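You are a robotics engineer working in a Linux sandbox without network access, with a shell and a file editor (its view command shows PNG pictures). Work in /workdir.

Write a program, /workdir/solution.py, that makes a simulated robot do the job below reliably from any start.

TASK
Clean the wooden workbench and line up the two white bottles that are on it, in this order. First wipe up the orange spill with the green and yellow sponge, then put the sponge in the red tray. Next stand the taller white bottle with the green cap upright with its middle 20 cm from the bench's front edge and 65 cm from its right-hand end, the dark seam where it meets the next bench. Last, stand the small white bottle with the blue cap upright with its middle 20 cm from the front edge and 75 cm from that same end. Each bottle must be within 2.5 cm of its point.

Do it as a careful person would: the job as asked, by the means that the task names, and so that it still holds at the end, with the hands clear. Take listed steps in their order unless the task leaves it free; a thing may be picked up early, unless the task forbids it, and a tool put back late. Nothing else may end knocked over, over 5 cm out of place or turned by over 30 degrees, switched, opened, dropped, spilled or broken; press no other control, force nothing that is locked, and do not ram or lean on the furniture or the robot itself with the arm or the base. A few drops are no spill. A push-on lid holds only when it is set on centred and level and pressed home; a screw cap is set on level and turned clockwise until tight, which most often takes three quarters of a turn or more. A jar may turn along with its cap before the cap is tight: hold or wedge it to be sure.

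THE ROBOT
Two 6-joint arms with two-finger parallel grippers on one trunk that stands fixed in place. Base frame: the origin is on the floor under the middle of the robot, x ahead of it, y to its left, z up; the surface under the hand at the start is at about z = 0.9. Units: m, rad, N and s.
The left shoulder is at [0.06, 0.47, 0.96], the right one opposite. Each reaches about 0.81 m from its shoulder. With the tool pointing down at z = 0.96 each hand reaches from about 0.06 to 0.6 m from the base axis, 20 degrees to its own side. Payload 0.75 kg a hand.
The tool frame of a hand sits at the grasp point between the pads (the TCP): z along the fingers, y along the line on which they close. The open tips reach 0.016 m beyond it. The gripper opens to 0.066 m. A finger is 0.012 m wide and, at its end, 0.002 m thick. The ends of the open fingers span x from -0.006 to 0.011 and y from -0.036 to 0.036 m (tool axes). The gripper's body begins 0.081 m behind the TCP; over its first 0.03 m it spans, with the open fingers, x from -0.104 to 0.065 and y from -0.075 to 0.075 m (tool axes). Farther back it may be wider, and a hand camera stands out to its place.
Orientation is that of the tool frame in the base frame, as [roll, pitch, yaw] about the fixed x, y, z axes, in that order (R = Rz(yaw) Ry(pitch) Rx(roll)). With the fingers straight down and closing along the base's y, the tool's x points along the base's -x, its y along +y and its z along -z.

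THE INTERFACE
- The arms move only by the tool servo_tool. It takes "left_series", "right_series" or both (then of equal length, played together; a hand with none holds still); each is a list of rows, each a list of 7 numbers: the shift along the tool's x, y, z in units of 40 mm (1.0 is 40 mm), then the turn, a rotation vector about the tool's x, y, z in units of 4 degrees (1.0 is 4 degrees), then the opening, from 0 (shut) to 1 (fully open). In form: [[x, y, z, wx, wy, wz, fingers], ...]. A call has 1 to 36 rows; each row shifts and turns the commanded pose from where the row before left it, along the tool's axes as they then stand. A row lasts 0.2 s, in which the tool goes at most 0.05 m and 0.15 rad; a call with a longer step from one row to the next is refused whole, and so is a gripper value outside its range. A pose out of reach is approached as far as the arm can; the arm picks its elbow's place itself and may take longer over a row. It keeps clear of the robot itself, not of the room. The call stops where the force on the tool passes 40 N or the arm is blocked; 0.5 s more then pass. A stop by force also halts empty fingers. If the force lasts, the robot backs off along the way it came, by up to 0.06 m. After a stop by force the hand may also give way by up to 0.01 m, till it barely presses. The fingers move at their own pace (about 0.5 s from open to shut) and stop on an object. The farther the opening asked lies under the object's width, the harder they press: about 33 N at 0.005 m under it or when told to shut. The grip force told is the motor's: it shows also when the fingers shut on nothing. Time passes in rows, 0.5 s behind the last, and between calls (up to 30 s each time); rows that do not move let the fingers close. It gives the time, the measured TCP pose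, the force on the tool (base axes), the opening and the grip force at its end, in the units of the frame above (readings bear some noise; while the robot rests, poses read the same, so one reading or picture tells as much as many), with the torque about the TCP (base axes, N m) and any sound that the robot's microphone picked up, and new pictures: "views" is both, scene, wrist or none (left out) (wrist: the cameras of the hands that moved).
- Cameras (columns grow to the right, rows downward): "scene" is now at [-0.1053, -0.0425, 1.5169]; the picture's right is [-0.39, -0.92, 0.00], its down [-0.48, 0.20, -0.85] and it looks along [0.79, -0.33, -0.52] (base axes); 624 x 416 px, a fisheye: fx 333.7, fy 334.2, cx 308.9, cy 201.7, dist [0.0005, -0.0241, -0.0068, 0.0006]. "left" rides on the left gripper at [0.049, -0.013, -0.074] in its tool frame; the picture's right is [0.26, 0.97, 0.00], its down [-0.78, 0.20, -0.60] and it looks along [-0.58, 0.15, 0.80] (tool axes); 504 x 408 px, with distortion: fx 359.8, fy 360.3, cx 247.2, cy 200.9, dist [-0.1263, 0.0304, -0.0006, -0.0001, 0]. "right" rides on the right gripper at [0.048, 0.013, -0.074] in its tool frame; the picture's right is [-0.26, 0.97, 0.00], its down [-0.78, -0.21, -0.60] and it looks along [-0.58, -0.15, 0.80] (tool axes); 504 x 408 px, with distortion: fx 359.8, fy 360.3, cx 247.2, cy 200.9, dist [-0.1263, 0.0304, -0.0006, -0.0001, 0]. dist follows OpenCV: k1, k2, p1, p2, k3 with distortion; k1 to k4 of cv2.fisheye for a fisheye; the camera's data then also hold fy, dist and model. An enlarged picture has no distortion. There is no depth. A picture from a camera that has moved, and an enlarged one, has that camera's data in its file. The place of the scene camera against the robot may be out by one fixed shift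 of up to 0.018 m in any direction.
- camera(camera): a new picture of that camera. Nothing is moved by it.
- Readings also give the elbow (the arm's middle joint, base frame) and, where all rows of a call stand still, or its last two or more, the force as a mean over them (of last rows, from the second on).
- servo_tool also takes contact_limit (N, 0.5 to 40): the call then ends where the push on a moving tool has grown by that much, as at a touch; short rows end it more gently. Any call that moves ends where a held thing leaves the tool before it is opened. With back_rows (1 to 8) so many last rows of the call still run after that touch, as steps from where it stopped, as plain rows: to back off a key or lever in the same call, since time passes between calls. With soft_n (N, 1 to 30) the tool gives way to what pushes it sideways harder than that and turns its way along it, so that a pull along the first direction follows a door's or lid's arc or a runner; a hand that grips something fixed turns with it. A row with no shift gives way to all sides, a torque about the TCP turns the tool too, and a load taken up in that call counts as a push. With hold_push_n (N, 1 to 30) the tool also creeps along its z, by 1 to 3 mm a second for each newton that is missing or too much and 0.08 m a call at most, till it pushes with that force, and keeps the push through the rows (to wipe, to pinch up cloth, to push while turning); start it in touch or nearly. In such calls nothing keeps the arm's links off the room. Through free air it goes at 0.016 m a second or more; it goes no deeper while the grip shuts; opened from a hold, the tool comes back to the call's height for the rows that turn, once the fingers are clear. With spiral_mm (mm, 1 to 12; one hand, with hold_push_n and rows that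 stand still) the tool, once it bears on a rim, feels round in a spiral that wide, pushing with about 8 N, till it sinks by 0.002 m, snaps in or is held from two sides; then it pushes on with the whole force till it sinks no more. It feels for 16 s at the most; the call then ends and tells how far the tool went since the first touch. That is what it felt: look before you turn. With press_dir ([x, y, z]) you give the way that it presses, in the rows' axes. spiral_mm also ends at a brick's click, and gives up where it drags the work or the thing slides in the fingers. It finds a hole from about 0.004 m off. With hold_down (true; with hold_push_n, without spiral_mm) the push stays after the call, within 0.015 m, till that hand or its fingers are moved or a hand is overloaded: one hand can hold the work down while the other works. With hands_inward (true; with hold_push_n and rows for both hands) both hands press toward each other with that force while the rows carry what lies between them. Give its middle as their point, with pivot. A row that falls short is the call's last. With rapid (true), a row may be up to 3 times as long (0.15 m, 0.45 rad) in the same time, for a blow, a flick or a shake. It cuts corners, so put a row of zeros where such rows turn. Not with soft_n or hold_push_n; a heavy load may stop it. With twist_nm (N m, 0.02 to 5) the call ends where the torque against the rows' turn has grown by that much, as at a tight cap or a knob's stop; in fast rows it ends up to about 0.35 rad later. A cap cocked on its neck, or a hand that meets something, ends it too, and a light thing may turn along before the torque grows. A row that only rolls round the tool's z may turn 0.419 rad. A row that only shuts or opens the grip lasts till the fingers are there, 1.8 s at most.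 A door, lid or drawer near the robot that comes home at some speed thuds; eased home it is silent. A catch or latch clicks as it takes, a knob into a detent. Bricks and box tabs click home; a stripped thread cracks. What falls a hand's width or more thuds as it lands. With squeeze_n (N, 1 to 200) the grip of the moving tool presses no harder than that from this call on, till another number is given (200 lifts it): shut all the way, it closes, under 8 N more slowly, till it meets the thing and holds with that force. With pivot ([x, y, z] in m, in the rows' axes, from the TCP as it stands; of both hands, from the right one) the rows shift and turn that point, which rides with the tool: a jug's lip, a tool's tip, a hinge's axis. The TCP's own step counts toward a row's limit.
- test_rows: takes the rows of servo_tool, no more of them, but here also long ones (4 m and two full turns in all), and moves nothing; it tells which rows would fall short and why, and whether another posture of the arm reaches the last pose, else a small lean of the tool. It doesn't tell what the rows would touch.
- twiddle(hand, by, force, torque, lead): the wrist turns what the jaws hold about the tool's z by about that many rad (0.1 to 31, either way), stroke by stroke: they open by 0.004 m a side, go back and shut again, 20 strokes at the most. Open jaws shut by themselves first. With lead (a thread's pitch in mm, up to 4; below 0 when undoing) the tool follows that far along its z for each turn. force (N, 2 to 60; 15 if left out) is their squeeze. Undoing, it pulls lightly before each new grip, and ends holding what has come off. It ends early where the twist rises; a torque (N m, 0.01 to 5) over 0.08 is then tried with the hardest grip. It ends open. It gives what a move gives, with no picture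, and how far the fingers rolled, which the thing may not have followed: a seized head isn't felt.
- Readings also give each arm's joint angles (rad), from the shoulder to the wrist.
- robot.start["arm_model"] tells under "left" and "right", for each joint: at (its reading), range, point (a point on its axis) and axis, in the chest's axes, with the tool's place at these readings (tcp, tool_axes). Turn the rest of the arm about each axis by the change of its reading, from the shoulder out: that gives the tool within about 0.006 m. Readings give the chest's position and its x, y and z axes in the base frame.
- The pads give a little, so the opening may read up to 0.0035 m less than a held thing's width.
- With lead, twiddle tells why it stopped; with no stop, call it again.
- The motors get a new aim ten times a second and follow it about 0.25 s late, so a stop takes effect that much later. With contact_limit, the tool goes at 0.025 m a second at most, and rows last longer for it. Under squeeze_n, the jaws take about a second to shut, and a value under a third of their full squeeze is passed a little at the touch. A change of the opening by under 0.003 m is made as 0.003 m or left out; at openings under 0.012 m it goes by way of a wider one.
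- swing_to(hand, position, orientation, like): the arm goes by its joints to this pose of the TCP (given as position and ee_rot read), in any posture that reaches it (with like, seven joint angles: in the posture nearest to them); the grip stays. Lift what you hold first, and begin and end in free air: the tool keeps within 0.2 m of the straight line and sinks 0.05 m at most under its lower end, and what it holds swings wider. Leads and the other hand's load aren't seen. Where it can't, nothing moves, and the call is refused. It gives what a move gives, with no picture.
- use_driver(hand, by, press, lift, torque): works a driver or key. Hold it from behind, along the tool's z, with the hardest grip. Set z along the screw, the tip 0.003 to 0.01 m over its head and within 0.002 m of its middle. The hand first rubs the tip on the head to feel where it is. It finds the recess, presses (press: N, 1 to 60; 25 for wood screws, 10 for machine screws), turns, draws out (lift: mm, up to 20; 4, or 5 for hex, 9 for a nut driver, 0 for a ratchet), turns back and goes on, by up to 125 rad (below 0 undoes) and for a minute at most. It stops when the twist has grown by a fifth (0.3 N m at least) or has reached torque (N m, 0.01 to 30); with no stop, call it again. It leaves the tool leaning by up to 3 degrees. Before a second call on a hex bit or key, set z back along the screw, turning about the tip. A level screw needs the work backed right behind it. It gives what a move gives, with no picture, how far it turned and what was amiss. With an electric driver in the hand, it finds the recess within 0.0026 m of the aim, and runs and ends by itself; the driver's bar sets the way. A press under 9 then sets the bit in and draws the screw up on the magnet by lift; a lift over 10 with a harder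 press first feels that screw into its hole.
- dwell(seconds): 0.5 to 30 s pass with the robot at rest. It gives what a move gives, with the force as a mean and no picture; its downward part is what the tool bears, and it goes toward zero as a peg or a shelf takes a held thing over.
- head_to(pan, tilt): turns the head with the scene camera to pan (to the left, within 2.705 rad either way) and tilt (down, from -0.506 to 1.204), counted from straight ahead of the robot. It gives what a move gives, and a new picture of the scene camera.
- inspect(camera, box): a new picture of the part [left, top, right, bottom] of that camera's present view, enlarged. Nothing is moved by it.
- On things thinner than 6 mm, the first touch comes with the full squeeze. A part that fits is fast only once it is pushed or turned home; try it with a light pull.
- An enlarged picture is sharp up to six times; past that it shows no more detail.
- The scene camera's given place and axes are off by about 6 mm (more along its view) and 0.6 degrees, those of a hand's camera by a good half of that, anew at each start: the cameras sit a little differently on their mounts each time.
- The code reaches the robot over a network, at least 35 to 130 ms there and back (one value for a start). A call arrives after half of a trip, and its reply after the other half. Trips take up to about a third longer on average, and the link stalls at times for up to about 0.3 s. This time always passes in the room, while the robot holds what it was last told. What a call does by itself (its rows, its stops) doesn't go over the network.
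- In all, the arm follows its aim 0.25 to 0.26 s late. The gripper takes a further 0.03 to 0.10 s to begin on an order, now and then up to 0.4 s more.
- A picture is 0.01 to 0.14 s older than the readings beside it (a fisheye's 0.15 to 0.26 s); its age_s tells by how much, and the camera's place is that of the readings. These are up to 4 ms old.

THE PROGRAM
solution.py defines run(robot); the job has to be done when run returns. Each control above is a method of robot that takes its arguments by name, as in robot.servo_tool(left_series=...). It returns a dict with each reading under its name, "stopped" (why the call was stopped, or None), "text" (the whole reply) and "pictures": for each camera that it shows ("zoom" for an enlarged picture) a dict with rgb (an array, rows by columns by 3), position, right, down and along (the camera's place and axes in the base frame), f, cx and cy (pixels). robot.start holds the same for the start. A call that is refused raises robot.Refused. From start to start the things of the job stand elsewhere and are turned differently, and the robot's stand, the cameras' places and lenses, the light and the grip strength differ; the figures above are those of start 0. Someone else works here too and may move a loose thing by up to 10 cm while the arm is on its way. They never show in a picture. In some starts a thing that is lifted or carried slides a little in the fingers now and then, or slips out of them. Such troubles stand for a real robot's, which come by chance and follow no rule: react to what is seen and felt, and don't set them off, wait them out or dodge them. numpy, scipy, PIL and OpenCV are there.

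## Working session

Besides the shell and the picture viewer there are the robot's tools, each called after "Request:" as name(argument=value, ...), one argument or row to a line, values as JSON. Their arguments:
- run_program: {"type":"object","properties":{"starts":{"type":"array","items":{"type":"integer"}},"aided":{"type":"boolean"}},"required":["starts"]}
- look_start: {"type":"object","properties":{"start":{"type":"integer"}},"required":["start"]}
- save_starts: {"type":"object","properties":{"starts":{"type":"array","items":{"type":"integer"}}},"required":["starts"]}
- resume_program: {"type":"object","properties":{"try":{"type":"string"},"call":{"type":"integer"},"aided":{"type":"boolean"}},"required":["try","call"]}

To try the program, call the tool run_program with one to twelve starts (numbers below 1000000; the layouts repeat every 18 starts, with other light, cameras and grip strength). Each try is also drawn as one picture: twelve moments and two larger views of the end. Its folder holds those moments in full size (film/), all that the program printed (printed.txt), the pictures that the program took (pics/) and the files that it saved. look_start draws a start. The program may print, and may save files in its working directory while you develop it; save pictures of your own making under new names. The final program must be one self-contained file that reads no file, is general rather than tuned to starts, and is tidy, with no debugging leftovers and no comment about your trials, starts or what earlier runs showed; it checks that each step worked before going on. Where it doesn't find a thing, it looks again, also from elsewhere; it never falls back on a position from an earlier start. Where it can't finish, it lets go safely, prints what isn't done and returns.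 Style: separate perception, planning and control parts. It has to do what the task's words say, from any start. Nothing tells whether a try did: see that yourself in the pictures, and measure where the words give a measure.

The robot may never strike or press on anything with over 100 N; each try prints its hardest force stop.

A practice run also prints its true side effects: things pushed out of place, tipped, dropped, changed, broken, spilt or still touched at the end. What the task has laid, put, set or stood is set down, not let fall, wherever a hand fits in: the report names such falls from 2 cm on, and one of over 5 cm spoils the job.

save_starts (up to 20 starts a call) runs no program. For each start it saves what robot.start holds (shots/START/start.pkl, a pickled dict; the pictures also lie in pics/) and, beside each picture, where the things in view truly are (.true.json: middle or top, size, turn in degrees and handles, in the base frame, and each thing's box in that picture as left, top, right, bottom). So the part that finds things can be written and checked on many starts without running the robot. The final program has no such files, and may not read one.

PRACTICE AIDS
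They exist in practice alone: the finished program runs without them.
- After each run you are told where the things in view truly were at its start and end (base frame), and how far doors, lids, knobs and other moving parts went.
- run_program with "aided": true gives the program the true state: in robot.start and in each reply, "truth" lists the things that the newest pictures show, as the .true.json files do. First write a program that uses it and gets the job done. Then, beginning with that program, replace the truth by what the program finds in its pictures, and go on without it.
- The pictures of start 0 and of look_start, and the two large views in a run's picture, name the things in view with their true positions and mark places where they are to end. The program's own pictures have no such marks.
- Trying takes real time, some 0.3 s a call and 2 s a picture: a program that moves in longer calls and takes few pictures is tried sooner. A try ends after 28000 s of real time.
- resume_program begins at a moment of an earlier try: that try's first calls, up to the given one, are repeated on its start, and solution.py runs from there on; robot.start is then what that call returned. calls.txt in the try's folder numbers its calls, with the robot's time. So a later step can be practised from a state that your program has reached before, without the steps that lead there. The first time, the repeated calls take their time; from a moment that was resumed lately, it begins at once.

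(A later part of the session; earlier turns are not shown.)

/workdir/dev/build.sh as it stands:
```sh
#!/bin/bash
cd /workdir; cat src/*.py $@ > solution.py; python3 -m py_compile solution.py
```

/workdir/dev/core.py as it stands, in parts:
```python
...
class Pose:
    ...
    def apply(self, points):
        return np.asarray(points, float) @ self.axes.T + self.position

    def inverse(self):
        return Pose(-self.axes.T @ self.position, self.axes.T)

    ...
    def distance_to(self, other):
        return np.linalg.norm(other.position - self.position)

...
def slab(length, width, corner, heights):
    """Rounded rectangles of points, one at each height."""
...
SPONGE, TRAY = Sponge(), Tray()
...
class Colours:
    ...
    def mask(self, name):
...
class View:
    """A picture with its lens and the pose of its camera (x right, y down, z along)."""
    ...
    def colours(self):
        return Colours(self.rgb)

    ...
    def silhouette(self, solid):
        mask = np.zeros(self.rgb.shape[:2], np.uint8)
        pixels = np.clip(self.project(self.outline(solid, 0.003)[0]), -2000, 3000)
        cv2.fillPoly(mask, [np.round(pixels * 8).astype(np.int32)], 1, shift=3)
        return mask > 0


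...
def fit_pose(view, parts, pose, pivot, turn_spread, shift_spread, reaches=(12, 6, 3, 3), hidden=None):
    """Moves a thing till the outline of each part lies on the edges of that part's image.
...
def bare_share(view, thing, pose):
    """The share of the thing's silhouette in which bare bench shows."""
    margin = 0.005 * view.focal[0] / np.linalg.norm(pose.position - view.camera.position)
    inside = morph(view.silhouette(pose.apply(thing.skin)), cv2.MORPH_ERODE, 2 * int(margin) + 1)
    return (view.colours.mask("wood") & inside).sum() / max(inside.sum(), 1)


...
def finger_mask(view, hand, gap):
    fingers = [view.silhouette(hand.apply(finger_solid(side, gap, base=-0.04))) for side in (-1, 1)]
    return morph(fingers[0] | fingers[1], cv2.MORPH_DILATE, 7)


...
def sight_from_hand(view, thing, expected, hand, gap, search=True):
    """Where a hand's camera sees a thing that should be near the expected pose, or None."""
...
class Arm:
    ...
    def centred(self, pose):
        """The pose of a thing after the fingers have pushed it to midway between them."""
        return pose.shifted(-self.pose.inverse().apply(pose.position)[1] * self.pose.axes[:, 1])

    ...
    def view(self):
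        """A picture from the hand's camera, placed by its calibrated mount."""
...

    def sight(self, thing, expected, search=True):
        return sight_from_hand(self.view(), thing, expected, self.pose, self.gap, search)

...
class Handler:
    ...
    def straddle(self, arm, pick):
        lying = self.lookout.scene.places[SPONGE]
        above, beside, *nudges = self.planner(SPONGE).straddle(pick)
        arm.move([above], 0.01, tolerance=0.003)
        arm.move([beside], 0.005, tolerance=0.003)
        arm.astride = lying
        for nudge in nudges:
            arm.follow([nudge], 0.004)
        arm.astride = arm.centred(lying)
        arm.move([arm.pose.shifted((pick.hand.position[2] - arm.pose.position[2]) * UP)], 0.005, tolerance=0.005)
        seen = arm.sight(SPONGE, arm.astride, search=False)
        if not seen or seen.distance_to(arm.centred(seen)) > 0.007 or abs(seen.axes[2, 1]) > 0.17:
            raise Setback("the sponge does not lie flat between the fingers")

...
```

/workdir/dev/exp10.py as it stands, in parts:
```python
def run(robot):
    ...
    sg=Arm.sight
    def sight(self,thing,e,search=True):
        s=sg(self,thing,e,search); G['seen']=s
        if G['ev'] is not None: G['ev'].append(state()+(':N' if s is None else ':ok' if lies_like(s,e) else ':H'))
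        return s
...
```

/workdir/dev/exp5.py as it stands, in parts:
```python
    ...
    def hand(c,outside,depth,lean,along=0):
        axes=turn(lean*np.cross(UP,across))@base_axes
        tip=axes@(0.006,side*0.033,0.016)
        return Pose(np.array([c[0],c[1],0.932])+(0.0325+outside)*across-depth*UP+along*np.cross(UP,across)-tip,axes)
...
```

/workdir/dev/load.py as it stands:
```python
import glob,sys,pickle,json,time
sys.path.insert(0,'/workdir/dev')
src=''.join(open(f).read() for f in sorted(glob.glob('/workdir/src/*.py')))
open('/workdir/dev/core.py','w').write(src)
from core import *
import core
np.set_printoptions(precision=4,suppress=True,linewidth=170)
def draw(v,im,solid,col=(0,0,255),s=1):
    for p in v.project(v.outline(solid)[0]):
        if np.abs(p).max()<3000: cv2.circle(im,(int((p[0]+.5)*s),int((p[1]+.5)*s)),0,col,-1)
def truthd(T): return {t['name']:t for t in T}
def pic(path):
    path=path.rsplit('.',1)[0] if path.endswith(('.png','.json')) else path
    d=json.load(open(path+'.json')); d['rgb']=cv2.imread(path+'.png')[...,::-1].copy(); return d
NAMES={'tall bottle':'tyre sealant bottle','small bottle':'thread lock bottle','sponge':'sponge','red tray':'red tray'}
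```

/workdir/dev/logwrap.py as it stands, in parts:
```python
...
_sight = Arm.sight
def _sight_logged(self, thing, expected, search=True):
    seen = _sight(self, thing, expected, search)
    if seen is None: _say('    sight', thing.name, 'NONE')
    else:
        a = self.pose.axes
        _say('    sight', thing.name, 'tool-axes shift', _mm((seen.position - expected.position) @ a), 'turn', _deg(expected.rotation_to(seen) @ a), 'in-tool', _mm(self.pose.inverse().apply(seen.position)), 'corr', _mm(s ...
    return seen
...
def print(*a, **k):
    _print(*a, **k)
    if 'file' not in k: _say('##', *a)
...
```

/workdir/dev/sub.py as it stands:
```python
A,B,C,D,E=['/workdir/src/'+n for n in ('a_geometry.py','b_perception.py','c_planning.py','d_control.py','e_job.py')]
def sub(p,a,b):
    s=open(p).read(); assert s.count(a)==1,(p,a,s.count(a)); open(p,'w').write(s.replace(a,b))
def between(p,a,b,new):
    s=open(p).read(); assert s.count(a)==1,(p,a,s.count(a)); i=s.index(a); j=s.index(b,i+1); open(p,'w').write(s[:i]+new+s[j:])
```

```bash
cd /workdir; p(){ awk -v a=$2 -v b=$3 '$1+0==a{f=1} $1+0==b{f=0} f' runs/$1/log.txt | sed 's/ ser / /; s/ F\[[^]]*\]//; s/tool-axes //' | cut -c1-170; }; p 029_start19 96 117; echo; p 029_start17 30 50; echo; p 029_start19 278 296; grep -n "red t \[" runs/029_start{1,19,17}/log.txt | sed 's/ F\[[^]]*\]//' | cut -c1-190 | head -20
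```

```text
96 play<move r4 t103 p[0.331, -0.044, 1.001] g0.066/0.1
97 cam view<sight
    sight sponge shift [-7.2, -2.1, 6.7] turn [1.9, 0.0, -6.6] in-tool [-2.9, -1.5, 98.6] corr [0.0, 0.0, 0.0] [0.0, 0.0, 0.0]
98 play<move r3 t104 p[0.337, -0.026, 0.971] g0.066/0.0
99 play<move r1 t105 p[0.335, -0.02, 0.968] g0.066/0.0
100 cam view<sight
    sight sponge shift [-0.5, 1.8, -1.4] turn [0.2, -0.6, -0.6] in-tool [4.4, 1.4, 57.1] corr [7.2, -0.9, -6.7] [-1.9, -0.0, 6.6]
101 play<move r4 t106 p[0.322, -0.001, 0.968] g0.066/0.2
102 play<move r4 t108 p[0.316, 0.01, 0.971] g0.066/0.1
103 play<move r4 t109 p[0.317, 0.01, 0.954] g0.066/0.0
104 play<straddle r3 t110 p[0.324, 0.007, 0.952] g0.066/0.0 | spong [0.341, -0.01, 0.916] 0.932
105 play<straddle r2 t111 p[0.329, 0.005, 0.951] g0.066/0.3 | spong [0.345, -0.011, 0.916] 0.932
106 play<straddle r3 t112 p[0.337, 0.003, 0.948] g0.066/0.2 | spong [0.351, -0.012, 0.916] 0.932
107 play<straddle r3 t114 p[0.342, 0.002, 0.945] g0.066/0.3 | spong [0.352, -0.011, 0.916] 0.932
108 play<straddle r4 t115 p[0.347, -0.0, 0.941] g0.066/0.0 | spong [0.353, -0.012, 0.917] 0.935
109 play<straddle r4 t116 p[0.352, -0.002, 0.938] g0.066/0.0 | spong [0.355, -0.011, 0.919] 0.94
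110 play<move r3 t118 p[0.353, -0.0, 0.928] g0.066/0.4 | spong [0.357, -0.012, 0.92] 0.946
111 cam view<sight
    sight sponge shift [-8.5, -1.1, 4.6] turn [-6.3, -0.4, 0.6] in-tool [1.4, -0.0, 15.7] corr [7.3, -2.8, -5.2] [-2.1, 0.6, 7.3]
112 set_fingers<grip r2 t120 p[0.356, -0.003, 0.925] g0.030/11.5 | spong [0.361, -0.014, 0.921] 0.948
113 play<rise r2 t122 p[0.355, -0.003, 0.943] g0.029/7.7 | spong [0.361, -0.015, 0.929] 0.961
114 play<move r4 t123 p[0.312, -0.026, 0.946] g0.029/6.9 | spong [0.321, -0.042, 0.926] 0.956
115 play<move r4 t125 p[0.36, -0.034, 0.947] g0.029/6.0 | spong [0.362, -0.05, 0.928] 0.965
116 play<move r1 t126 p[0.365, -0.035, 0.946] g0.029/6.5 | spong [0.367, -0.052, 0.928] 0.964

30 play<rise r2 t33 p[0.384, -0.278, 0.941] g0.030/10.8 | spong [0.383, -0.284, 0.93] 0.948
31 play<move r4 t36 p[0.326, -0.232, 0.943] g0.030/11.2 | spong [0.322, -0.235, 0.935] 0.953
32 play<move r4 t37 p[0.333, -0.198, 0.942] g0.030/10.8 | spong [0.325, -0.197, 0.936] 0.955
33 play<move r5 t39 p[0.409, -0.182, 0.942] g0.030/10.3 | spong [0.399, -0.177, 0.937] 0.957
34 play<move r1 t40 p[0.41, -0.182, 0.944] g0.030/10.9 | spong [0.399, -0.176, 0.939] 0.959
35 play<lower r1 t41 p[0.409, -0.178, 0.941] g0.030/10.1 | spong [0.399, -0.173, 0.935] 0.955
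36 play<lower r3 t42 p[0.406, -0.181, 0.934] g0.030/10.9 | spong [0.396, -0.175, 0.928] 0.948
37 play<lower r3 t43 p[0.408, -0.18, 0.926] g0.030/10.7 | spong [0.397, -0.174, 0.921] 0.94
38 set_fingers<let_go r2 t44 p[0.408, -0.18, 0.926] g0.066/0.1 | spong [0.399, -0.174, 0.916] 0.932
39 play<move r4 t46 p[0.426, -0.168, 0.924] g0.066/0.0 | spong [0.416, -0.161, 0.916] 0.932
40 play<move r5 t47 p[0.45, -0.157, 0.926] g0.066/0.1 | spong [0.44, -0.151, 0.918] 0.935
41 play<move r2 t48 p[0.46, -0.152, 0.926] g0.066/0.0 | spong [0.451, -0.146, 0.917] 0.934
42 play<leave_sponge r6 t50 p[0.41, -0.181, 0.975] g0.066/0.1 | spong [0.449, -0.132, 0.916] 0.932
43 cam view<sight
    sight sponge shift [-14.2, 16.7, -20.6] turn [-0.9, 8.8, -14.9] in-tool [16.0, 18.6, 32.6] corr [2.7, 1.2, -3.0] [3.3, 0.0, 0.7]
44 play<move r4 t52 p[0.408, -0.182, 0.967] g0.066/0.0
45 play<move r4 t53 p[0.408, -0.181, 0.961] g0.066/0.0
46 play<move r5 t55 p[0.407, -0.179, 0.962] g0.066/0.1
47 play<move r4 t56 p[0.408, -0.18, 0.966] g0.066/0.1
48 play<move r4 t58 p[0.408, -0.18, 0.976] g0.066/0.0
49 cam view<sight
    sight sponge shift [-52.8, 5.9, 37.1] turn [-5.5, 3.9, -17.6] in-tool [-23.6, 5.3, 91.7] corr [2.7, 1.2, -3.0] [3.3, 0.0, 0.7]

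278 cam view<sight
    sight sponge shift [-10.2, 11.4, -0.7] turn [-0.3, -4.3, -6.8] in-tool [-5.0, 10.2, 87.3] corr [0.0, 0.0, 0.0] [0.0, 0.0, 0.0]
279 play<move r3 t306 p[0.358, -0.049, 0.974] g0.066/0.1
280 cam view<sight
    sight sponge shift [0.0, 1.7, -1.0] turn [-0.2, 0.0, -0.3] in-tool [2.0, 5.1, 59.6] corr [4.9, -10.7, 0.5] [0.3, 4.3, 6.8]
281 play<move r4 t307 p[0.364, -0.028, 0.971] g0.066/0.1
282 play<move r3 t308 p[0.37, -0.012, 0.971] g0.066/0.0
283 play<move r4 t310 p[0.371, -0.011, 0.954] g0.066/0.0
284 play<straddle r2 t310 p[0.372, -0.017, 0.947] g0.066/0.0
285 play<straddle r3 t312 p[0.375, -0.024, 0.954] g0.066/0.1 | spong [0.381, -0.049, 0.916] 0.932
286 play<straddle r3 t313 p[0.378, -0.03, 0.952] g0.066/0.0 | spong [0.383, -0.052, 0.916] 0.932
287 play<straddle r3 t314 p[0.381, -0.037, 0.951] g0.066/0.1 | spong [0.385, -0.056, 0.916] 0.932
288 play<straddle r4 t315 p[0.382, -0.043, 0.948] g0.066/0.0 | spong [0.385, -0.058, 0.916] 0.932
289 play<straddle r3 t316 p[0.385, -0.046, 0.953] g0.066/0.0 | spong [0.387, -0.059, 0.916] 0.932 | red t [0.457, -0.186, 0.922] 0
290 play<move r4 t318 p[0.384, -0.048, 0.94] g0.066/0.1 | spong [0.388, -0.06, 0.916] 0.932 | red t [0.461, -0.193, 0.922] 0
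291 play<move r3 t319 p[0.385, -0.046, 0.931] g0.066/0.1 | spong [0.387, -0.058, 0.918] 0.939 | red t [0.462, -0.193, 0.922] 0
292 cam view<sight
    sight sponge shift [8.2, 1.3, -8.1] turn [1.1, 1.3, 2.5] in-tool [16.0, 1.4, 1.1] corr [5.2, -12.2, 1.4] [0.5, 4.3, 7.2]
293 set_fingers<grip r2 t321 p[0.384, -0.045, 0.931] g0.030/11.3 | spong [0.387, -0.058, 0.918] 0.94
294 play<rise r2 t322 p[0.382, -0.048, 0.941] g0.030/9.7 | spong [0.384, -0.062, 0.924] 0.95
295 play<rise r1 t323 p[0.382, -0.05, 0.949] g0.030/9.1 | spong [0.384, -0.063, 0.931] 0.958
runs/029_start1/log.txt:69:62 ser play<move r4 t68 p[0.396, -0.034, 0.938] g0.066/0.0 | spong [0.396, -0.048, 0.919] 0.941 | red t [0.451, -0.183, 0.922] 0
runs/029_start1/log.txt:70:63 ser play<move r2 t69 p[0.396, -0.034, 0.926] g0.066/0.0 | spong [0.395, -0.049, 0.916] 0.932 | red t [0.454, -0.19, 0.922] 0
runs/029_start19/log.txt:96:85 ser play<move r3 t91 p[0.354, -0.046, 0.93] g0.066/0.0 | spong [0.357, -0.059, 0.916] 0.932 | red t [0.451, -0.18, 0.922] 0
runs/029_start19/log.txt:138:122 ser set_fingers<let_go r2 t132 p[0.368, -0.04, 0.922] g0.065/0.0 | spong [0.375, -0.065, 0.933] 0.965 | red t [0.453, -0.182, 0.922] 0
runs/029_start19/log.txt:139:123 ser play<move r4 t134 p[0.378, -0.024, 0.921] g0.066/0.0 | red t [0.455, -0.183, 0.922] 0
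runs/029_start19/log.txt:330:289 ser play<straddle r3 t316 p[0.385, -0.046, 0.953] g0.066/0.0 | spong [0.387, -0.059, 0.916] 0.932 | red t [0.457, -0.186, 0.922] 0
runs/029_start19/log.txt:331:290 ser play<move r4 t318 p[0.384, -0.048, 0.94] g0.066/0.1 | spong [0.388, -0.06, 0.916] 0.932 | red t [0.461, -0.193, 0.922] 0
runs/029_start19/log.txt:332:291 ser play<move r3 t319 p[0.385, -0.046, 0.931] g0.066/0.1 | spong [0.387, -0.058, 0.918] 0.939 | red t [0.462, -0.193, 0.922] 0
runs/029_start17/log.txt:132:116 ser play<straddle r4 t133 p[0.406, -0.192, 0.933] g0.066/0.0 | spong [0.397, -0.189, 0.916] 0.932 | red t [0.505, -0.294, 0.922] 0
runs/029_start17/log.txt:133:117 ser play<move r3 t134 p[0.405, -0.193, 0.919] g0.066/0.0 | red t [0.505, -0.295, 0.922] 0
runs/029_start17/log.txt:177:156 ser set_fingers<let_go r2 t180 p[0.415, -0.186, 0.925] g0.066/0.0 | spong [0.407, -0.183, 0.916] 0.932 | red t [0.507, -0.296, 0.922] 0
runs/029_start17/log.txt:198:174 ser play<straddle r4 t200 p[0.42, -0.196, 0.939] g0.066/0.0 | spong [0.413, -0.189, 0.916] 0.932 | red t [0.508, -0.298, 0.922] 0
runs/029_start17/log.txt:199:175 ser play<move r3 t202 p[0.42, -0.196, 0.926] g0.066/0.1 | spong [0.414, -0.19, 0.916] 0.932 | red t [0.509, -0.301, 0.922] 0
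runs/029_start17/log.txt:202:177 ser set_fingers<grip r2 t203 p[0.42, -0.196, 0.924] g0.030/12.3 | spong [0.415, -0.191, 0.916] 0.933 | red t [0.509, -0.302, 0.922] 0
runs/029_start17/log.txt:229:201 ser play<move r3 t230 p[0.408, -0.202, 0.924] g0.066/0.1 | spong [0.406, -0.193, 0.916] 0.932 | red t [0.511, -0.304, 0.922] 0
runs/029_start17/log.txt:238:209 ser set_fingers<let_go r2 t238 p[0.408, -0.203, 0.922] g0.066/0.0 | spong [0.407, -0.194, 0.916] 0.932 | red t [0.512, -0.306, 0.922] 0
runs/029_start17/log.txt:239:210 ser play<move r4 t240 p[0.392, -0.221, 0.92] g0.066/0.0 | red t [0.513, -0.31, 0.922] 0
```

```bash
cd /workdir/dev; cat > t20.py <<'E'
from load import *
from multiprocessing import Pool
def items():
    for f in sorted(glob.glob('/workdir/runs/02[79]_*/sights.pkl')):
        for s in pickle.load(open(f,'rb')):
            if s['thing']=='sponge' and not s['search'] and s['truth']: yield f.split('/')[-2],s
def one(a):
    run,s=a; v=View(s['pic']); e=Pose(*s['expected']); hand=Pose(*s['hand']); t=s['truth']
    ext=t['top_z']-t['centre'][2]; out=[]
    parts,hidden=SPONGE.parts(v.colours),finger_mask(v,hand,s['gap'])
    for spread,pp in ((0.04,parts[:1]),(0.15,parts[:1]),(0.15,parts)):
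        seen,sup=fit_pose(v,pp,e,e.position,spread,0.008,(24,16,8,4,3),hidden)
        out.append('%4.0f %3.0f %.2f'%(np.degrees(np.arcsin(seen.axes[2,1])),(seen.position[2]-e.position[2])*1000,sup))
    return run,s['n'],round((ext-0.016)*1000),out
if __name__=='__main__':
    R=Pool(8).map(one,list(items()))
    print(len(R))
    for r in sorted(R,key=lambda r:-r[2]):
        if r[2]>1 or any(abs(float(o.split()[0]))>7 or float(o.split()[2])<.5 for o in r[3]): print(*r[:3],' | '.join(r[3]))
E
nproc; python3 t20.py
```

```text
2
318
027_start19 240 17    0   0 0.00 |    0   0 0.00 |    0   0 0.00
027_start1 115 16    6  -6 0.14 |   20  -5 0.42 |   16   5 0.29
027_start1 119 16    0   0 0.00 |    0   0 0.00 |    0   0 0.00
027_start1 725 16    4   7 0.22 |   51  15 0.00 |   36   8 0.33
027_start1 729 16    0   0 0.00 |    0   0 0.00 |    0   0 0.00
027_start19 342 16    0   0 0.00 |    0   0 0.00 |    0   0 0.00
027_start19 441 16    0   0 0.00 |    0   0 0.00 |    4  14 0.00
027_start19 805 16    0   0 0.00 |    0   0 0.00 |    0   0 0.00
027_start19 237 15    5  -9 0.41 |    7  -8 0.42 |   12   1 0.21
027_start1 504 10   17   8 0.87 |   18   8 0.89 |   18   8 0.88
027_start1 619 10   17   7 0.87 |   18   7 0.88 |   18   8 0.87
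027_start19 337 10   17   6 0.86 |   18   7 0.88 |   19   7 0.80
027_start19 402 10   12   4 0.65 |   18   8 0.84 |   18   8 0.70
029_start19 111 10    6  -1 0.57 |    8  -0 0.61 |    7  -0 0.61
027_start1 218 9   19   8 0.88 |   19   8 0.89 |   19   8 0.88
027_start1 584 9   19   8 0.88 |   19   8 0.88 |   19   8 0.88
027_start1 656 9   18   8 0.87 |   19   8 0.89 |   19   8 0.89
027_start19 581 9   17   6 0.88 |   18   6 0.89 |   18   7 0.88
027_start19 689 9   16   7 0.88 |   17   7 0.93 |   16   7 0.83
027_start19 765 9   15   6 0.88 |   16   7 0.88 |   15   7 0.72
027_start1 472 8   13   6 0.88 |   14   6 0.88 |   14   6 0.87
027_start19 437 8   13   5 0.93 |   14   6 0.93 |   13   5 0.84
027_start19 800 8   15   6 0.92 |   16   6 0.93 |   16   7 0.88
027_start4 540 8  -16   4 0.76 |  -17   5 0.73 |  -16   5 0.70
027_start1 373 6  -10   4 0.82 |  -11   4 0.88 |  -11   4 0.77
027_start19 617 6   11   5 0.91 |   11   5 0.91 |   11   5 0.91
029_start19 292 5    0   4 0.71 |    0   4 0.69 |    0   4 0.71
027_start10 524 4   -8   4 0.94 |   -9   4 0.92 |   -8   4 0.89
027_start4 216 4    7   3 1.00 |    7   3 1.00 |    7   3 1.00
027_start10 190 3    6   3 1.00 |    6   3 1.00 |    7   3 1.00
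027_start10 552 3    7   3 1.00 |    8   3 1.00 |    8   4 1.00
027_start28 539 3    7   4 0.98 |    7   4 0.98 |    7   4 0.98
027_start1 476 2    4   2 0.75 |    4   2 0.76 |    4   2 0.69
027_start10 353 2    5   3 0.99 |    6   3 0.99 |    6   3 0.99
027_start10 521 2    6   2 1.00 |    6   2 1.00 |    6   3 1.00
027_start19 621 2    4   2 0.73 |    4   2 0.73 |    4   2 0.71
027_start28 296 2    6   3 1.00 |    6   3 1.00 |    6   3 1.00
027_start28 435 2    5   3 1.00 |    6   3 1.00 |    6   3 0.98
027_start28 503 2    5   3 1.00 |    5   3 1.00 |    5   3 0.99
027_start28 570 2    4   2 1.00 |    5   2 1.00 |    5   2 0.98
027_start4 186 2    5   2 1.00 |    5   2 1.00 |    5   2 0.99
027_start4 315 2    5   2 1.00 |    5   2 1.00 |    5   2 1.00
027_start4 633 2    5   2 1.00 |    5   2 1.00 |    5   2 1.00
027_start4 662 2    5   2 1.00 |    5   2 1.00 |    5   2 1.00
029_start17 90 2   -1   1 0.77 |   -1   1 0.77 |   -1   1 0.71
027_start19 171 0    9   1 0.60 |   10   1 0.58 |    3  -0 0.56
```

```bash
cd /workdir/dev; cat >> t20.py <<'E'
    good=[float(r[3][0].split()[2]) for r in R if r[2]<=1]
    print(np.percentile(good,[0,1,2,5,10,25,50]))
E
python3 t20.py | tail -1; cat sv.py; python3 sv.py 029_start19:111,292 029_start17:90 027_start19:171
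```

```text
[0.6    0.6272 0.68   0.742  0.82   0.92   0.98  ]
from load import *
# usage: sv.py run_start idx... : draws wrist sightings (red: fit, blue: expected)
TH={t.name:t for t in THINGS}
def load_sight(e):
    v=View(e['pic']); return v,TH[e['thing']],Pose(*e['expected']),Pose(*e['hand']),e['gap'],e['search']
if __name__=='__main__':
    ims=[]
    for a in sys.argv[1:]:
        d,ns=a.split(':'); S=pickle.load(open(f'/workdir/runs/{d}/sights.pkl','rb'))
        for e in S:
            if str(e['n']) not in ns.split(','): continue
            v,th,ex,hand,gap,search=load_sight(e); seen=sight_from_hand(v,th,ex,hand,gap,search); im=v.rgb[...,::-1].copy()
            for solid,_ in th.parts(v.colours):
                draw(v,im,ex.apply(solid),(255,0,0))
                if seen: draw(v,im,seen.apply(solid))
            cv2.putText(im,f"{d} {e['n']}",(4,14),0,0.45,(0,255,255),1); ims.append(im)
            print(d,e['n'],seen and np.round(hand.inverse().apply(seen.position)*1000,1))
    c=min(3,len(ims))
    while len(ims)%c: ims.append(ims[0]*0)
    cv2.imwrite('/workdir/dev/v.png',np.vstack([np.hstack(ims[i:i+c]) for i in range(0,len(ims),c)]))
029_start19 111 [ 1.4 -0.  15.7]
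029_start19 292 [16.   1.4  1.1]
029_start17 90 [ 5.6  3.2 12.4]
027_start19 171 [12.1 -0.4  4. ]
```

View /workdir/dev/v.png

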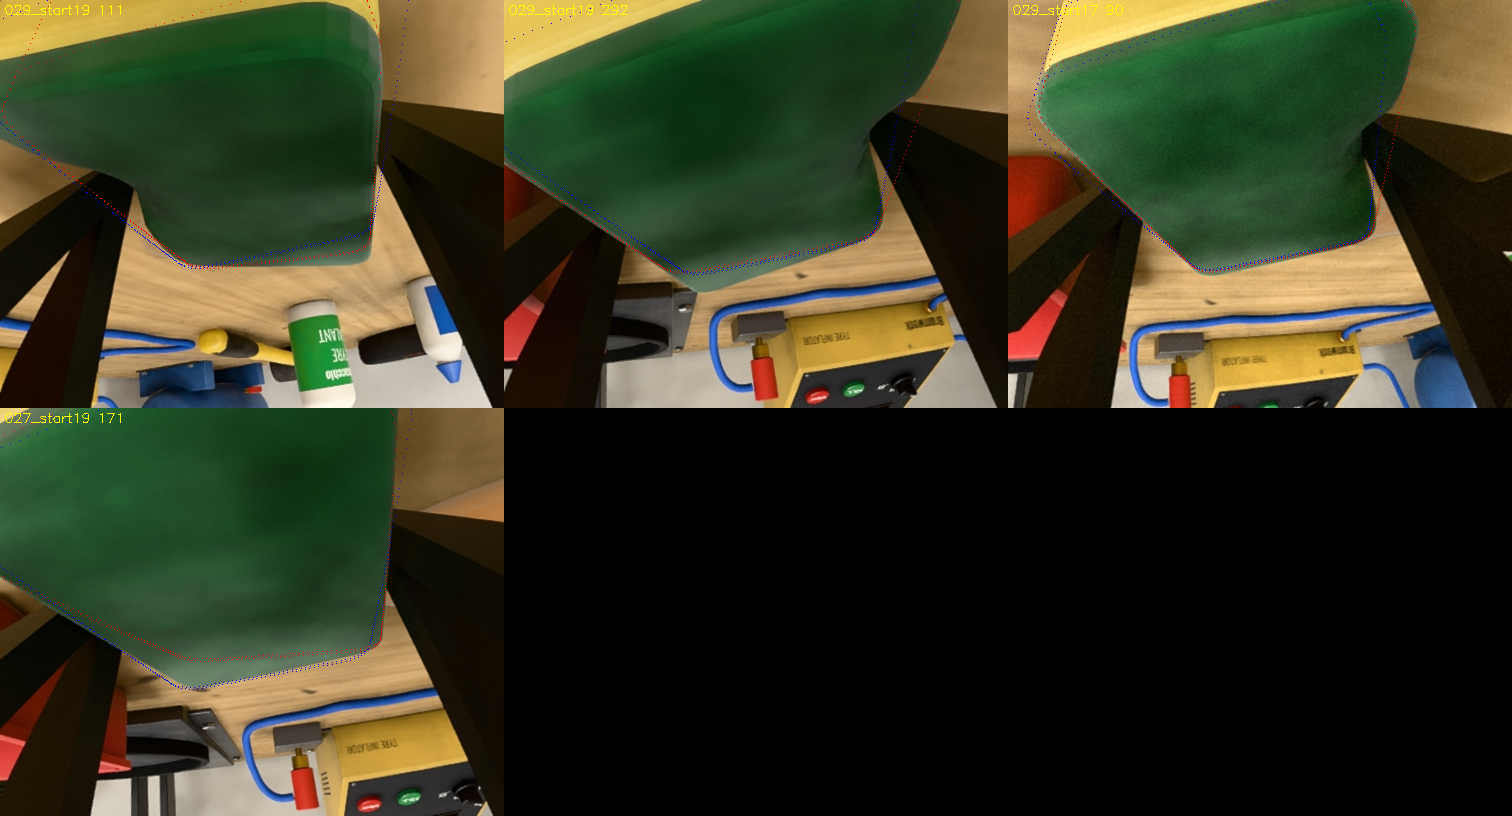

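```bash
cd /workdir/dev; cat > t21.py <<'E'
from t20 import *
def two(a):
    run,s=a; v=View(s['pic']); e=Pose(*s['expected']); hand=Pose(*s['hand']); t=s['truth']
    seen=sight_from_hand(v,SPONGE,e,hand,s['gap'],False)
    if seen is None: return None
    out=[]
    for m in (0.002,0.004):
        inner=seen.apply(slab(0.05,0.065-2*m,0.001,(0.016,)))
        sil=v.silhouette(inner); out.append(round(100*(sil&v.colours.mask('wood')).sum()/sil.sum(),1))
    return run,s['n'],round((t['top_z']-t['centre'][2]-0.016)*1000),*out,round(100*bare_share(v,SPONGE,seen),1)
if __name__=='__main__':
    R=[r for r in Pool(2).map(two,list(items())) if r]
    for r in sorted(R,key=lambda r:-r[3])[:16]: print(*r)
E
python3 t21.py
```

```text
027_start19 437 8 1.7 1.0 0.0
027_start19 581 9 1.6 0.8 0.0
027_start19 800 8 1.6 0.8 0.0
029_start19 111 10 1.6 1.0 0.1
027_start4 540 8 1.5 0.9 0.2
027_start1 504 10 1.4 0.6 0.0
027_start1 472 8 1.3 0.6 0.0
027_start1 619 10 1.3 0.6 0.0
027_start19 689 9 1.3 0.6 0.0
027_start1 218 9 1.2 0.4 0.0
027_start1 584 9 1.1 0.5 0.0
027_start19 617 6 1.1 0.2 0.0
027_start1 656 9 1.0 0.3 0.0
029_start19 292 5 1.0 0.4 0.1
027_start1 373 6 0.8 0.2 0.1
027_start19 402 10 0.8 0.2 0.0
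```

```bash
cd /workdir/dev; sed -i 's/\[:16\]/[16:26]/' t21.py; python3 t21.py; python3 - <<'E'
from sub import *
s=open(B).read()
s+='''

def lies_between_fingers(view, expected, hand, gap):
    """Whether the sponge lies flat between the open fingers, with no dent from a tip that has landed on it."""
    seen = sight_from_hand(view, SPONGE, expected, hand, gap, search=False)
    if not seen or abs(hand.inverse().apply(seen.position)[1]) > 0.007 or abs(seen.axes[2, 1]) > 0.17:
        return False
    waist = view.silhouette(seen.apply(slab(0.05, 0.061, 0.001, (-0.016, 0.016))))
    top = view.silhouette(seen.apply(slab(0.05, 0.061, 0.001, (np.copysign(0.016, seen.axes[2, 2]),))))
    return (top & (view.colours.mask("wood") | view.colours.mask("red"))).sum() < 0.006 * top.sum()
'''.replace('''    waist = view.silhouette(seen.apply(slab(0.05, 0.061, 0.001, (-0.016, 0.016))))
''','')
open(B,'w').write(s)
sub(E,'''        seen = arm.sight(SPONGE, arm.astride, search=False)
        if not seen or seen.distance_to(arm.centred(seen)) > 0.007 or abs(seen.axes[2, 1]) > 0.17:
            raise''','''        # After many refusals the picture is doubted, and the grip itself has to tell.
        if len(self.failed_picks) < 5 and not lies_between_fingers(arm.view(), arm.astride, arm.pose, arm.gap):
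            raise''')
sub(D,'''    def sight(self, thing, expected, search=True):
        return sight_from_hand(self.view(), thing, expected, self.pose, self.gap, search)''','''    def sight(self, thing, expected):
        return sight_from_hand(self.view(), thing, expected, self.pose, self.gap)''')
sub('logwrap.py','''def _sight_logged(self, thing, expected, search=True):
    seen = _sight(self, thing, expected, search)''','''def _sight_logged(self, thing, expected):
    seen = _sight(self, thing, expected)''')
sub('exp10.py','''    def sight(self,thing,e,search=True):
        s=sg(self,thing,e,search)''','''    def sight(self,thing,e):
        s=sg(self,thing,e)''')
E
cd ..; dev/build.sh dev/logwrap.py; cat dev/ev.py
```

```text
027_start19 337 10 0.7 0.2 0.0
027_start19 765 9 0.7 0.3 0.0
029_start17 90 2 0.6 0.2 0.0
027_start10 524 4 0.1 0.0 0.1
027_start1 28 0 0.0 0.0 0.0
027_start1 31 0 0.0 0.0 0.2
027_start1 80 0 0.0 0.0 0.0
027_start1 83 0 0.0 0.0 0.4
027_start1 170 0 0.0 0.0 0.0
027_start1 174 0 0.0 0.0 0.3
import sys,re,glob,ast,numpy as np
# lists noteworthy events of the logs of a run
for d in sorted(sum((glob.glob(f'/workdir/runs/{a}*') for a in sys.argv[1:]),[]),key=lambda d:(d.split('/')[-1][:3],int(d.split('start')[-1]))):
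    print('==',d.split('/')[-1]); last={}; released=False
    for line in open(d+'/log.txt'):
        line=line.rstrip().replace(', ',',')
        if line.startswith('##'): print('  ',line); continue
        if 'sight' in line and line.startswith('  '):
            if 'NONE' in line: print('  ',line.strip())
            else:
                sh=np.array(ast.literal_eval(re.search(r'shift (\[.*?\])',line).group(1))); tu=np.array(ast.literal_eval(re.search(r'turn (\[.*?\])',line).group(1)))
                first='corr [0.0,0.0,0.0]' in line
                if np.linalg.norm(sh)>(20 if first else 6) or np.linalg.norm(tu)>(9 if first else 5): print('  ',line.strip()[:110])
            continue
        parts=line.split(' | '); head=parts[0]; notes=[]
        if 'STOP' in head and 'held thing' not in head: notes.append(head[head.index('STOP'):][:90])
        if 'SOUND' in head: notes.append(head[head.index('SOUND'):])
        m=re.search(r'F(\[.*?\])',head)
        if m and np.linalg.norm(ast.literal_eval(m.group(1)))>37: notes.append('F'+m.group(1))
        g=re.search(r'g([\d.]+)/([\d.]+)',head); holding=g and float(g.group(2))>2
        for p in parts[1:]:
            name=p[:5]; c=np.array(ast.literal_eval(re.search(r'(\[.*?\])',p).group(1))); x=float(p.split()[-1]) if p.split()[-1]!='None' else 0
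            mv=np.linalg.norm(c-last[name]) if name in last else np.nan; last[name]=c
            if name=='red t' and not mv<0.003: notes.append(p)
            if name in('tall ','small') and (x>4 or (not holding and not mv<0.004)): notes.append(p)
            if name=='spong' and (x-c[2]>0.0235 or (not holding and not mv<0.006 and 'straddle' not in head)): notes.append(p)
        if notes: print('  ',' '.join(head.split()[:4]),'|',' | '.join(notes))
```

Request:
run_program(
  starts=[17,37,38,39,40,41],
  aided=true,
)

```text
start 17: the program ran to its end; ended at 372 s after 281 calls; force stops 2, the hardest at 40 N; side effects: tray fail was pushed out of place; picture: runs/030_start17/film.png
truly, at the start (base frame, m): sponge middle [0.363, -0.283, 0.916]; red tray middle [0.504, -0.294, 0.922], turned 101.0 degrees; tyre sealant bottle middle [0.473, 0.062, 0.965], turned 25.0 degrees; tyre bench top top [0.418, -0.03, 0.9], turned -90.0 degrees; thread lock bottle middle [0.287, 0.089, 0.945], turned 155.0 degrees; tube patch middle [0.35, -0.37, 0.901], turned 90.0 degrees; tube patch middle [0.37, -0.41, 0.901], turned 90.0 degrees; tube patch middle [0.35, -0.45, 0.901], turned 90.0 degrees; half-filled inner tube middle [0.45, -0.63, 0.915], turned 130.0 degrees
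truly, at the end (base frame, m): sponge middle [0.513, -0.256, 0.92]; red tray middle [0.496, -0.24, 0.922], turned 105.0 degrees; tyre sealant bottle middle [0.467, -0.13, 0.965], turned 13.0 degrees; tyre bench top top [0.418, -0.03, 0.9], turned -90.0 degrees; thread lock bottle middle [0.465, -0.033, 0.945], turned 135.0 degrees; tube patch middle [0.35, -0.45, 0.901], turned 90.0 degrees; tube patch middle [0.37, -0.41, 0.901], turned 90.0 degrees; scooter wheel middle [0.42, 0.57, 0.925], turned -70.0 degrees; tube patch middle [0.35, -0.37, 0.901], turned 90.0 degrees; half-filled inner tube middle [0.45, -0.63, 0.915], turned 130.0 degrees; rubber mallet middle [0.595, 0.27, 0.929], turned 90.0 degrees
truly, parts that move: patch press start button slides from 0 (shut) to 3 (open) mm: -0 at the start, -0 to -0 on the way, -0 at the end; patch press power switch turns from 0 (shut) to 50 (open) degrees: -0 at the start, -0 to -0 on the way, -0 at the end; tyre inflator vent button slides from 0 (shut) to 3 (open) mm: -0 at the start, -0 to -0 on the way, -0 at the end; tyre inflator fill button slides from 0 (shut) to 3 (open) mm: -0 at the start, -0 to -0 on the way, -0 at the end; tyre inflator pressure dial turns from 0 (shut) to 120 (open) degrees: -0 at the start, -0 to -0 on the way, -0 at the end; bead breaker lever turns from 0 (shut) to 70 (open) degrees: -0 at the start, -0 to -0 on the way, -0 at the end
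Setback: the right hand was stopped in row 16 (right hand): the force on the tool passed its limit at 40 N (the readings are from after the stop); the commanded pose is now the measured one.
Setback: the right hand was stopped in row 15 (right hand): the force on the tool passed its limit at 40 N (the readings are from after the stop); the commanded pose is now the measured one.
Setback: the sponge hangs on at the fingers.
The job is done.

start 37: the program ran to its end; ended at 180 s after 146 calls; force stops 0; side effects: none; picture: runs/030_start37/film.png
truly, at the start (base frame, m): sponge middle [0.261, 0.021, 0.916]; red tray middle [0.45, -0.18, 0.922], turned 90.0 degrees; tyre sealant bottle middle [0.428, 0.266, 0.965], turned -68.0 degrees; tyre bench top top [0.368, 0.12, 0.9], turned -90.0 degrees; thread lock bottle middle [0.323, 0.281, 0.945], turned -138.0 degrees; tube patch middle [0.3, -0.22, 0.901], turned 90.0 degrees; tube patch middle [0.32, -0.26, 0.901], turned 90.0 degrees; tube patch middle [0.3, -0.3, 0.901], turned 90.0 degrees; air hose middle [0.637, 0.143, 0.912]; rubber mallet middle [0.545, 0.42, 0.929], turned 90.0 degrees; half-filled inner tube middle [0.4, -0.48, 0.915], turned 130.0 degrees
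truly, at the end (base frame, m): sponge middle [0.449, -0.168, 0.92]; red tray middle [0.45, -0.179, 0.922], turned 90.0 degrees; tyre sealant bottle middle [0.417, 0.013, 0.965], turned -67.0 degrees; tyre bench top top [0.368, 0.12, 0.9], turned -90.0 degrees; thread lock bottle middle [0.422, 0.117, 0.945], turned -162.0 degrees; half-filled inner tube middle [0.4, -0.48, 0.915], turned 130.0 degrees; tube patch middle [0.3, -0.3, 0.901], turned 90.0 degrees; half-filled inner tube middle [0.36, -0.75, 0.915], turned 130.0 degrees; rubber mallet middle [0.545, 0.42, 0.929], turned 90.0 degrees; tube patch middle [0.32, -0.26, 0.901], turned 90.0 degrees; scooter wheel middle [0.37, 0.72, 0.925], turned -70.0 degrees; patch press power switch middle [0.58, -0.555, 0.924], turned to -0.0 degrees (shut 0.0, open 50.0); tube patch middle [0.3, -0.22, 0.901], turned 90.0 degrees; patch press start button middle [0.593, -0.5, 0.93], slid to -0.0 (shut 0.0, open 0.003)
truly, parts that move: patch press power switch turns from 0 (shut) to 50 (open) degrees: -0 at the start, -0 to -0 on the way, -0 at the end; patch press start button slides from 0 (shut) to 3 (open) mm: -0 at the start, -0 to -0 on the way, -0 at the end; tyre inflator vent button slides from 0 (shut) to 3 (open) mm: -0 at the start, -0 to -0 on the way, -0 at the end; tyre inflator fill button slides from 0 (shut) to 3 (open) mm: -0 at the start, -0 to -0 on the way, -0 at the end; tyre inflator pressure dial turns from 0 (shut) to 120 (open) degrees: -0 at the start, -0 to -0 on the way, -0 at the end; bead breaker lever turns from 0 (shut) to 70 (open) degrees: -0 at the start, -0 to -0 on the way, -0 at the end; compressor power switch turns from 0 (shut) to 50 (open) degrees: -0 at the start, -0 to -0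 on the way, -0 at the end
The job is done.

start 38: the program ran to its end; ended at 139 s after 124 calls; force stops 0; side effects: none; picture: runs/030_start38/film.png
truly, at the start (base frame, m): sponge middle [0.449, -0.091, 0.916]; red tray middle [0.455, -0.283, 0.922], turned 74.0 degrees; tyre sealant bottle middle [0.457, 0.163, 0.965], turned 166.0 degrees; tyre bench top top [0.368, 0.07, 0.9], turned -90.0 degrees; thread lock bottle middle [0.356, 0.157, 0.945], turned 57.0 degrees; tube patch middle [0.3, -0.27, 0.901], turned 90.0 degrees; tube patch middle [0.32, -0.31, 0.901], turned 90.0 degrees; tube patch middle [0.3, -0.35, 0.901], turned 90.0 degrees; air hose middle [0.637, 0.093, 0.912]
truly, at the end (base frame, m): sponge middle [0.458, -0.286, 0.92]; red tray middle [0.455, -0.282, 0.922], turned 74.0 degrees; tyre sealant bottle middle [0.416, -0.029, 0.965], turned 168.0 degrees; tyre bench top top [0.368, 0.07, 0.9], turned -90.0 degrees; thread lock bottle middle [0.42, 0.069, 0.945], turned 51.0 degrees; half-filled inner tube middle [0.4, -0.53, 0.915], turned 130.0 degrees; tube patch middle [0.3, -0.35, 0.901], turned 90.0 degrees; scooter wheel middle [0.37, 0.67, 0.925], turned -70.0 degrees; tube patch middle [0.32, -0.31, 0.901], turned 90.0 degrees; rubber mallet middle [0.545, 0.37, 0.929], turned 90.0 degrees; tube patch middle [0.3, -0.27, 0.901], turned 90.0 degrees; half-filled inner tube middle [0.36, -0.8, 0.915], turned 130.0 degrees; patch press start button middle [0.593, -0.55, 0.93], slid to -0.0 (shut 0.0, open 0.003); patch press power switch middle [0.58, -0.605, 0.924], turned to -0.0 degrees (shut 0.0, open 50.0)
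truly, parts that move: patch press start button slides from 0 (shut) to 3 (open) mm: -0 at the start, -0 to -0 on the way, -0 at the end; patch press power switch turns from 0 (shut) to 50 (open) degrees: -0 at the start, -0 to -0 on the way, -0 at the end; bead breaker lever turns from 0 (shut) to 70 (open) degrees: -0 at the start, -0 to -0 on the way, -0 at the end; tyre inflator vent button slides from 0 (shut) to 3 (open) mm: -0 at the start, -0 to -0 on the way, -0 at the end; tyre inflator fill button slides from 0 (shut) to 3 (open) mm: -0 at the start, -0 to -0 on the way, -0 at the end; tyre inflator pressure dial turns from 0 (shut) to 120 (open) degrees: -0 at the start, -0 to -0 on the way, -0 at the end; compressor power switch turns from 0 (shut) to 50 (open) degrees: -0 at the start, -0 to -0 on the way, -0 at the end
The job is done.

start 39: the program ran to its end; ended at 216 s after 189 calls; force stops 0; side effects: none; picture: runs/030_start39/film.png
truly, at the start (base frame, m): sponge middle [0.272, -0.16, 0.916]; red tray middle [0.446, -0.335, 0.922], turned -94.0 degrees; tyre sealant bottle middle [0.433, 0.192, 0.965], turned 91.0 degrees; tyre bench top top [0.368, 0.02, 0.9], turned -90.0 degrees; thread lock bottle middle [0.365, 0.185, 0.945], turned 148.0 degrees; tube patch middle [0.3, -0.32, 0.901], turned 90.0 degrees; tube patch middle [0.32, -0.36, 0.901], turned 90.0 degrees; tube patch middle [0.3, -0.4, 0.901], turned 90.0 degrees; air hose middle [0.637, 0.044, 0.912]; rubber mallet middle [0.545, 0.32, 0.929], turned 90.0 degrees; half-filled inner tube middle [0.4, -0.58, 0.915], turned 130.0 degrees; air chuck middle [0.71, -0.085, 0.957], turned -90.0 degrees
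truly, at the end (base frame, m): sponge middle [0.45, -0.336, 0.92]; red tray middle [0.446, -0.335, 0.922], turned -94.0 degrees; tyre sealant bottle middle [0.415, -0.082, 0.965], turned 163.0 degrees; tyre bench top top [0.368, 0.02, 0.9], turned -90.0 degrees; thread lock bottle middle [0.417, 0.015, 0.945], turned -178.0 degrees; half-filled inner tube middle [0.4, -0.58, 0.915], turned 130.0 degrees; tube patch middle [0.3, -0.4, 0.901], turned 90.0 degrees; scooter wheel middle [0.37, 0.62, 0.925], turned -70.0 degrees; tube patch middle [0.32, -0.36, 0.901], turned 90.0 degrees; tube patch middle [0.3, -0.32, 0.901], turned 90.0 degrees; rubber mallet middle [0.545, 0.32, 0.929], turned 90.0 degrees; patch press start button middle [0.593, -0.6, 0.93], slid to -0.0 (shut 0.0, open 0.003); patch press power switch middle [0.581, -0.655, 0.924], turned to -0.0 degrees (shut 0.0, open 50.0); half-filled inner tube middle [0.36, -0.85, 0.915], turned 130.0 degrees
truly, parts that move: patch press start button slides from 0 (shut) to 3 (open) mm: -0 at the start, -0 to -0 on the way, -0 at the end; patch press power switch turns from 0 (shut) to 50 (open) degrees: -0 at the start, -0 to -0 on the way, -0 at the end; tyre inflator vent button slides from 0 (shut) to 3 (open) mm: -0 at the start, -0 to -0 on the way, -0 at the end; tyre inflator fill button slides from 0 (shut) to 3 (open) mm: -0 at the start, -0 to -0 on the way, -0 at the end; tyre inflator pressure dial turns from 0 (shut) to 120 (open) degrees: -0 at the start, -0 to -0 on the way, -0 at the end; bead breaker lever turns from 0 (shut) to 70 (open) degrees: -0 at the start, -0 to -0 on the way, -0 at the end; compressor power switch turns from 0 (shut) to 50 (open) degrees: -0 at the start, -0 to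 -0 on the way, -0 at the end; compressor drain valve turns from 0 (shut) to 90 (open) degrees: -0 at the start, -0 to -0 on the way, -0 at the end
The job is done.

start 40: the program ran to its end; ended at 190 s after 156 calls; force stops 0; side effects: none; picture: runs/030_start40/film.png
truly, at the start (base frame, m): sponge middle [0.324, -0.212, 0.916]; red tray middle [0.468, -0.333, 0.922], turned 180.0 degrees; tyre sealant bottle middle [0.426, 0.131, 0.965], turned -106.0 degrees; tyre bench top top [0.368, 0.02, 0.9], turned -90.0 degrees; thread lock bottle middle [0.365, 0.122, 0.945], turned -98.0 degrees; tube patch middle [0.3, -0.32, 0.901], turned 90.0 degrees; tube patch middle [0.32, -0.36, 0.901], turned 90.0 degrees; tube patch middle [0.3, -0.4, 0.901], turned 90.0 degrees; air hose middle [0.637, 0.043, 0.912]
truly, at the end (base frame, m): sponge middle [0.464, -0.329, 0.92]; red tray middle [0.468, -0.333, 0.922], turned 180.0 degrees; tyre sealant bottle middle [0.418, -0.082, 0.965], turned -41.0 degrees; tyre bench top top [0.368, 0.02, 0.9], turned -90.0 degrees; thread lock bottle middle [0.42, 0.017, 0.945], turned -97.0 degrees; half-filled inner tube middle [0.4, -0.58, 0.915], turned 130.0 degrees; tube patch middle [0.3, -0.4, 0.901], turned 90.0 degrees; scooter wheel middle [0.37, 0.62, 0.925], turned -70.0 degrees; tube patch middle [0.32, -0.36, 0.901], turned 90.0 degrees; tube patch middle [0.3, -0.32, 0.901], turned 90.0 degrees; rubber mallet middle [0.545, 0.32, 0.929], turned 90.0 degrees; patch press start button middle [0.593, -0.6, 0.93], slid to -0.0 (shut 0.0, open 0.003); patch press power switch middle [0.58, -0.655, 0.924], turned to -0.0 degrees (shut 0.0, open 50.0); half-filled inner tube middle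 [0.36, -0.85, 0.915], turned 130.0 degrees
truly, parts that move: patch press start button slides from 0 (shut) to 3 (open) mm: -0 at the start, -0 to -0 on the way, -0 at the end; patch press power switch turns from 0 (shut) to 50 (open) degrees: -0 at the start, -0 to -0 on the way, -0 at the end; tyre inflator vent button slides from 0 (shut) to 3 (open) mm: -0 at the start, -0 to -0 on the way, -0 at the end; tyre inflator fill button slides from 0 (shut) to 3 (open) mm: -0 at the start, -0 to -0 on the way, -0 at the end; tyre inflator pressure dial turns from 0 (shut) to 120 (open) degrees: -0 at the start, -0 to -0 on the way, -0 at the end; bead breaker lever turns from 0 (shut) to 70 (open) degrees: -0 at the start, -0 to -0 on the way, -0 at the end; compressor power switch turns from 0 (shut) to 50 (open) degrees: -0 at the start, -0 to -0 on the way, -0 at the end; compressor drain valve turns from 0 (shut) to 90 (open) degrees: -0 at the start, -0 to -0 on the way, -0 at the end
The job is done.

start 41: the program ran to its end; ended at 152 s after 127 calls; force stops 0; side effects: none; picture: runs/030_start41/film.png
truly, at the start (base frame, m): sponge middle [0.408, -0.208, 0.916]; red tray middle [0.475, -0.354, 0.922], turned -7.0 degrees; tyre sealant bottle middle [0.515, 0.1, 0.965], turned 126.0 degrees; tyre bench top top [0.418, 0.02, 0.9], turned -90.0 degrees; thread lock bottle middle [0.299, 0.128, 0.945], turned 60.0 degrees; tube patch middle [0.35, -0.32, 0.901], turned 90.0 degrees; tube patch middle [0.37, -0.36, 0.901], turned 90.0 degrees; tube patch middle [0.35, -0.4, 0.901], turned 90.0 degrees; air hose middle [0.687, 0.043, 0.912]
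truly, at the end (base frame, m): sponge middle [0.48, -0.355, 0.92]; red tray middle [0.478, -0.355, 0.922], turned -7.0 degrees; tyre sealant bottle middle [0.467, -0.09, 0.965], turned 136.0 degrees; tyre bench top top [0.418, 0.02, 0.9], turned -90.0 degrees; thread lock bottle middle [0.472, 0.008, 0.945], turned 103.0 degrees; tube patch middle [0.35, -0.4, 0.901], turned 90.0 degrees; half-filled inner tube middle [0.45, -0.58, 0.915], turned 130.0 degrees; tube patch middle [0.37, -0.36, 0.901], turned 90.0 degrees; scooter wheel middle [0.42, 0.62, 0.925], turned -70.0 degrees; tube patch middle [0.35, -0.32, 0.901], turned 90.0 degrees; rubber mallet middle [0.595, 0.32, 0.929], turned 90.0 degrees; half-filled inner tube middle [0.41, -0.85, 0.915], turned 130.0 degrees; patch press start button middle [0.643, -0.6, 0.93], slid to -0.0 (shut 0.0, open 0.003)
truly, parts that move: patch press power switch turns from 0 (shut) to 50 (open) degrees: -0 at the start, -0 to -0 on the way, -0 at the end; patch press start button slides from 0 (shut) to 3 (open) mm: -0 at the start, -0 to -0 on the way, -0 at the end; tyre inflator vent button slides from 0 (shut) to 3 (open) mm: -0 at the start, -0 to -0 on the way, -0 at the end; tyre inflator fill button slides from 0 (shut) to 3 (open) mm: -0 at the start, -0 to -0 on the way, -0 at the end; tyre inflator pressure dial turns from 0 (shut) to 120 (open) degrees: -0 at the start, -0 to -0 on the way, -0 at the end; bead breaker lever turns from 0 (shut) to 70 (open) degrees: -0 at the start, -0 to -0 on the way, -0 at the end; compressor power switch turns from 0 (shut) to 50 (open) degrees: -0 at the start, -0 to -0 on the way, -0 at the end
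The job is done.
```

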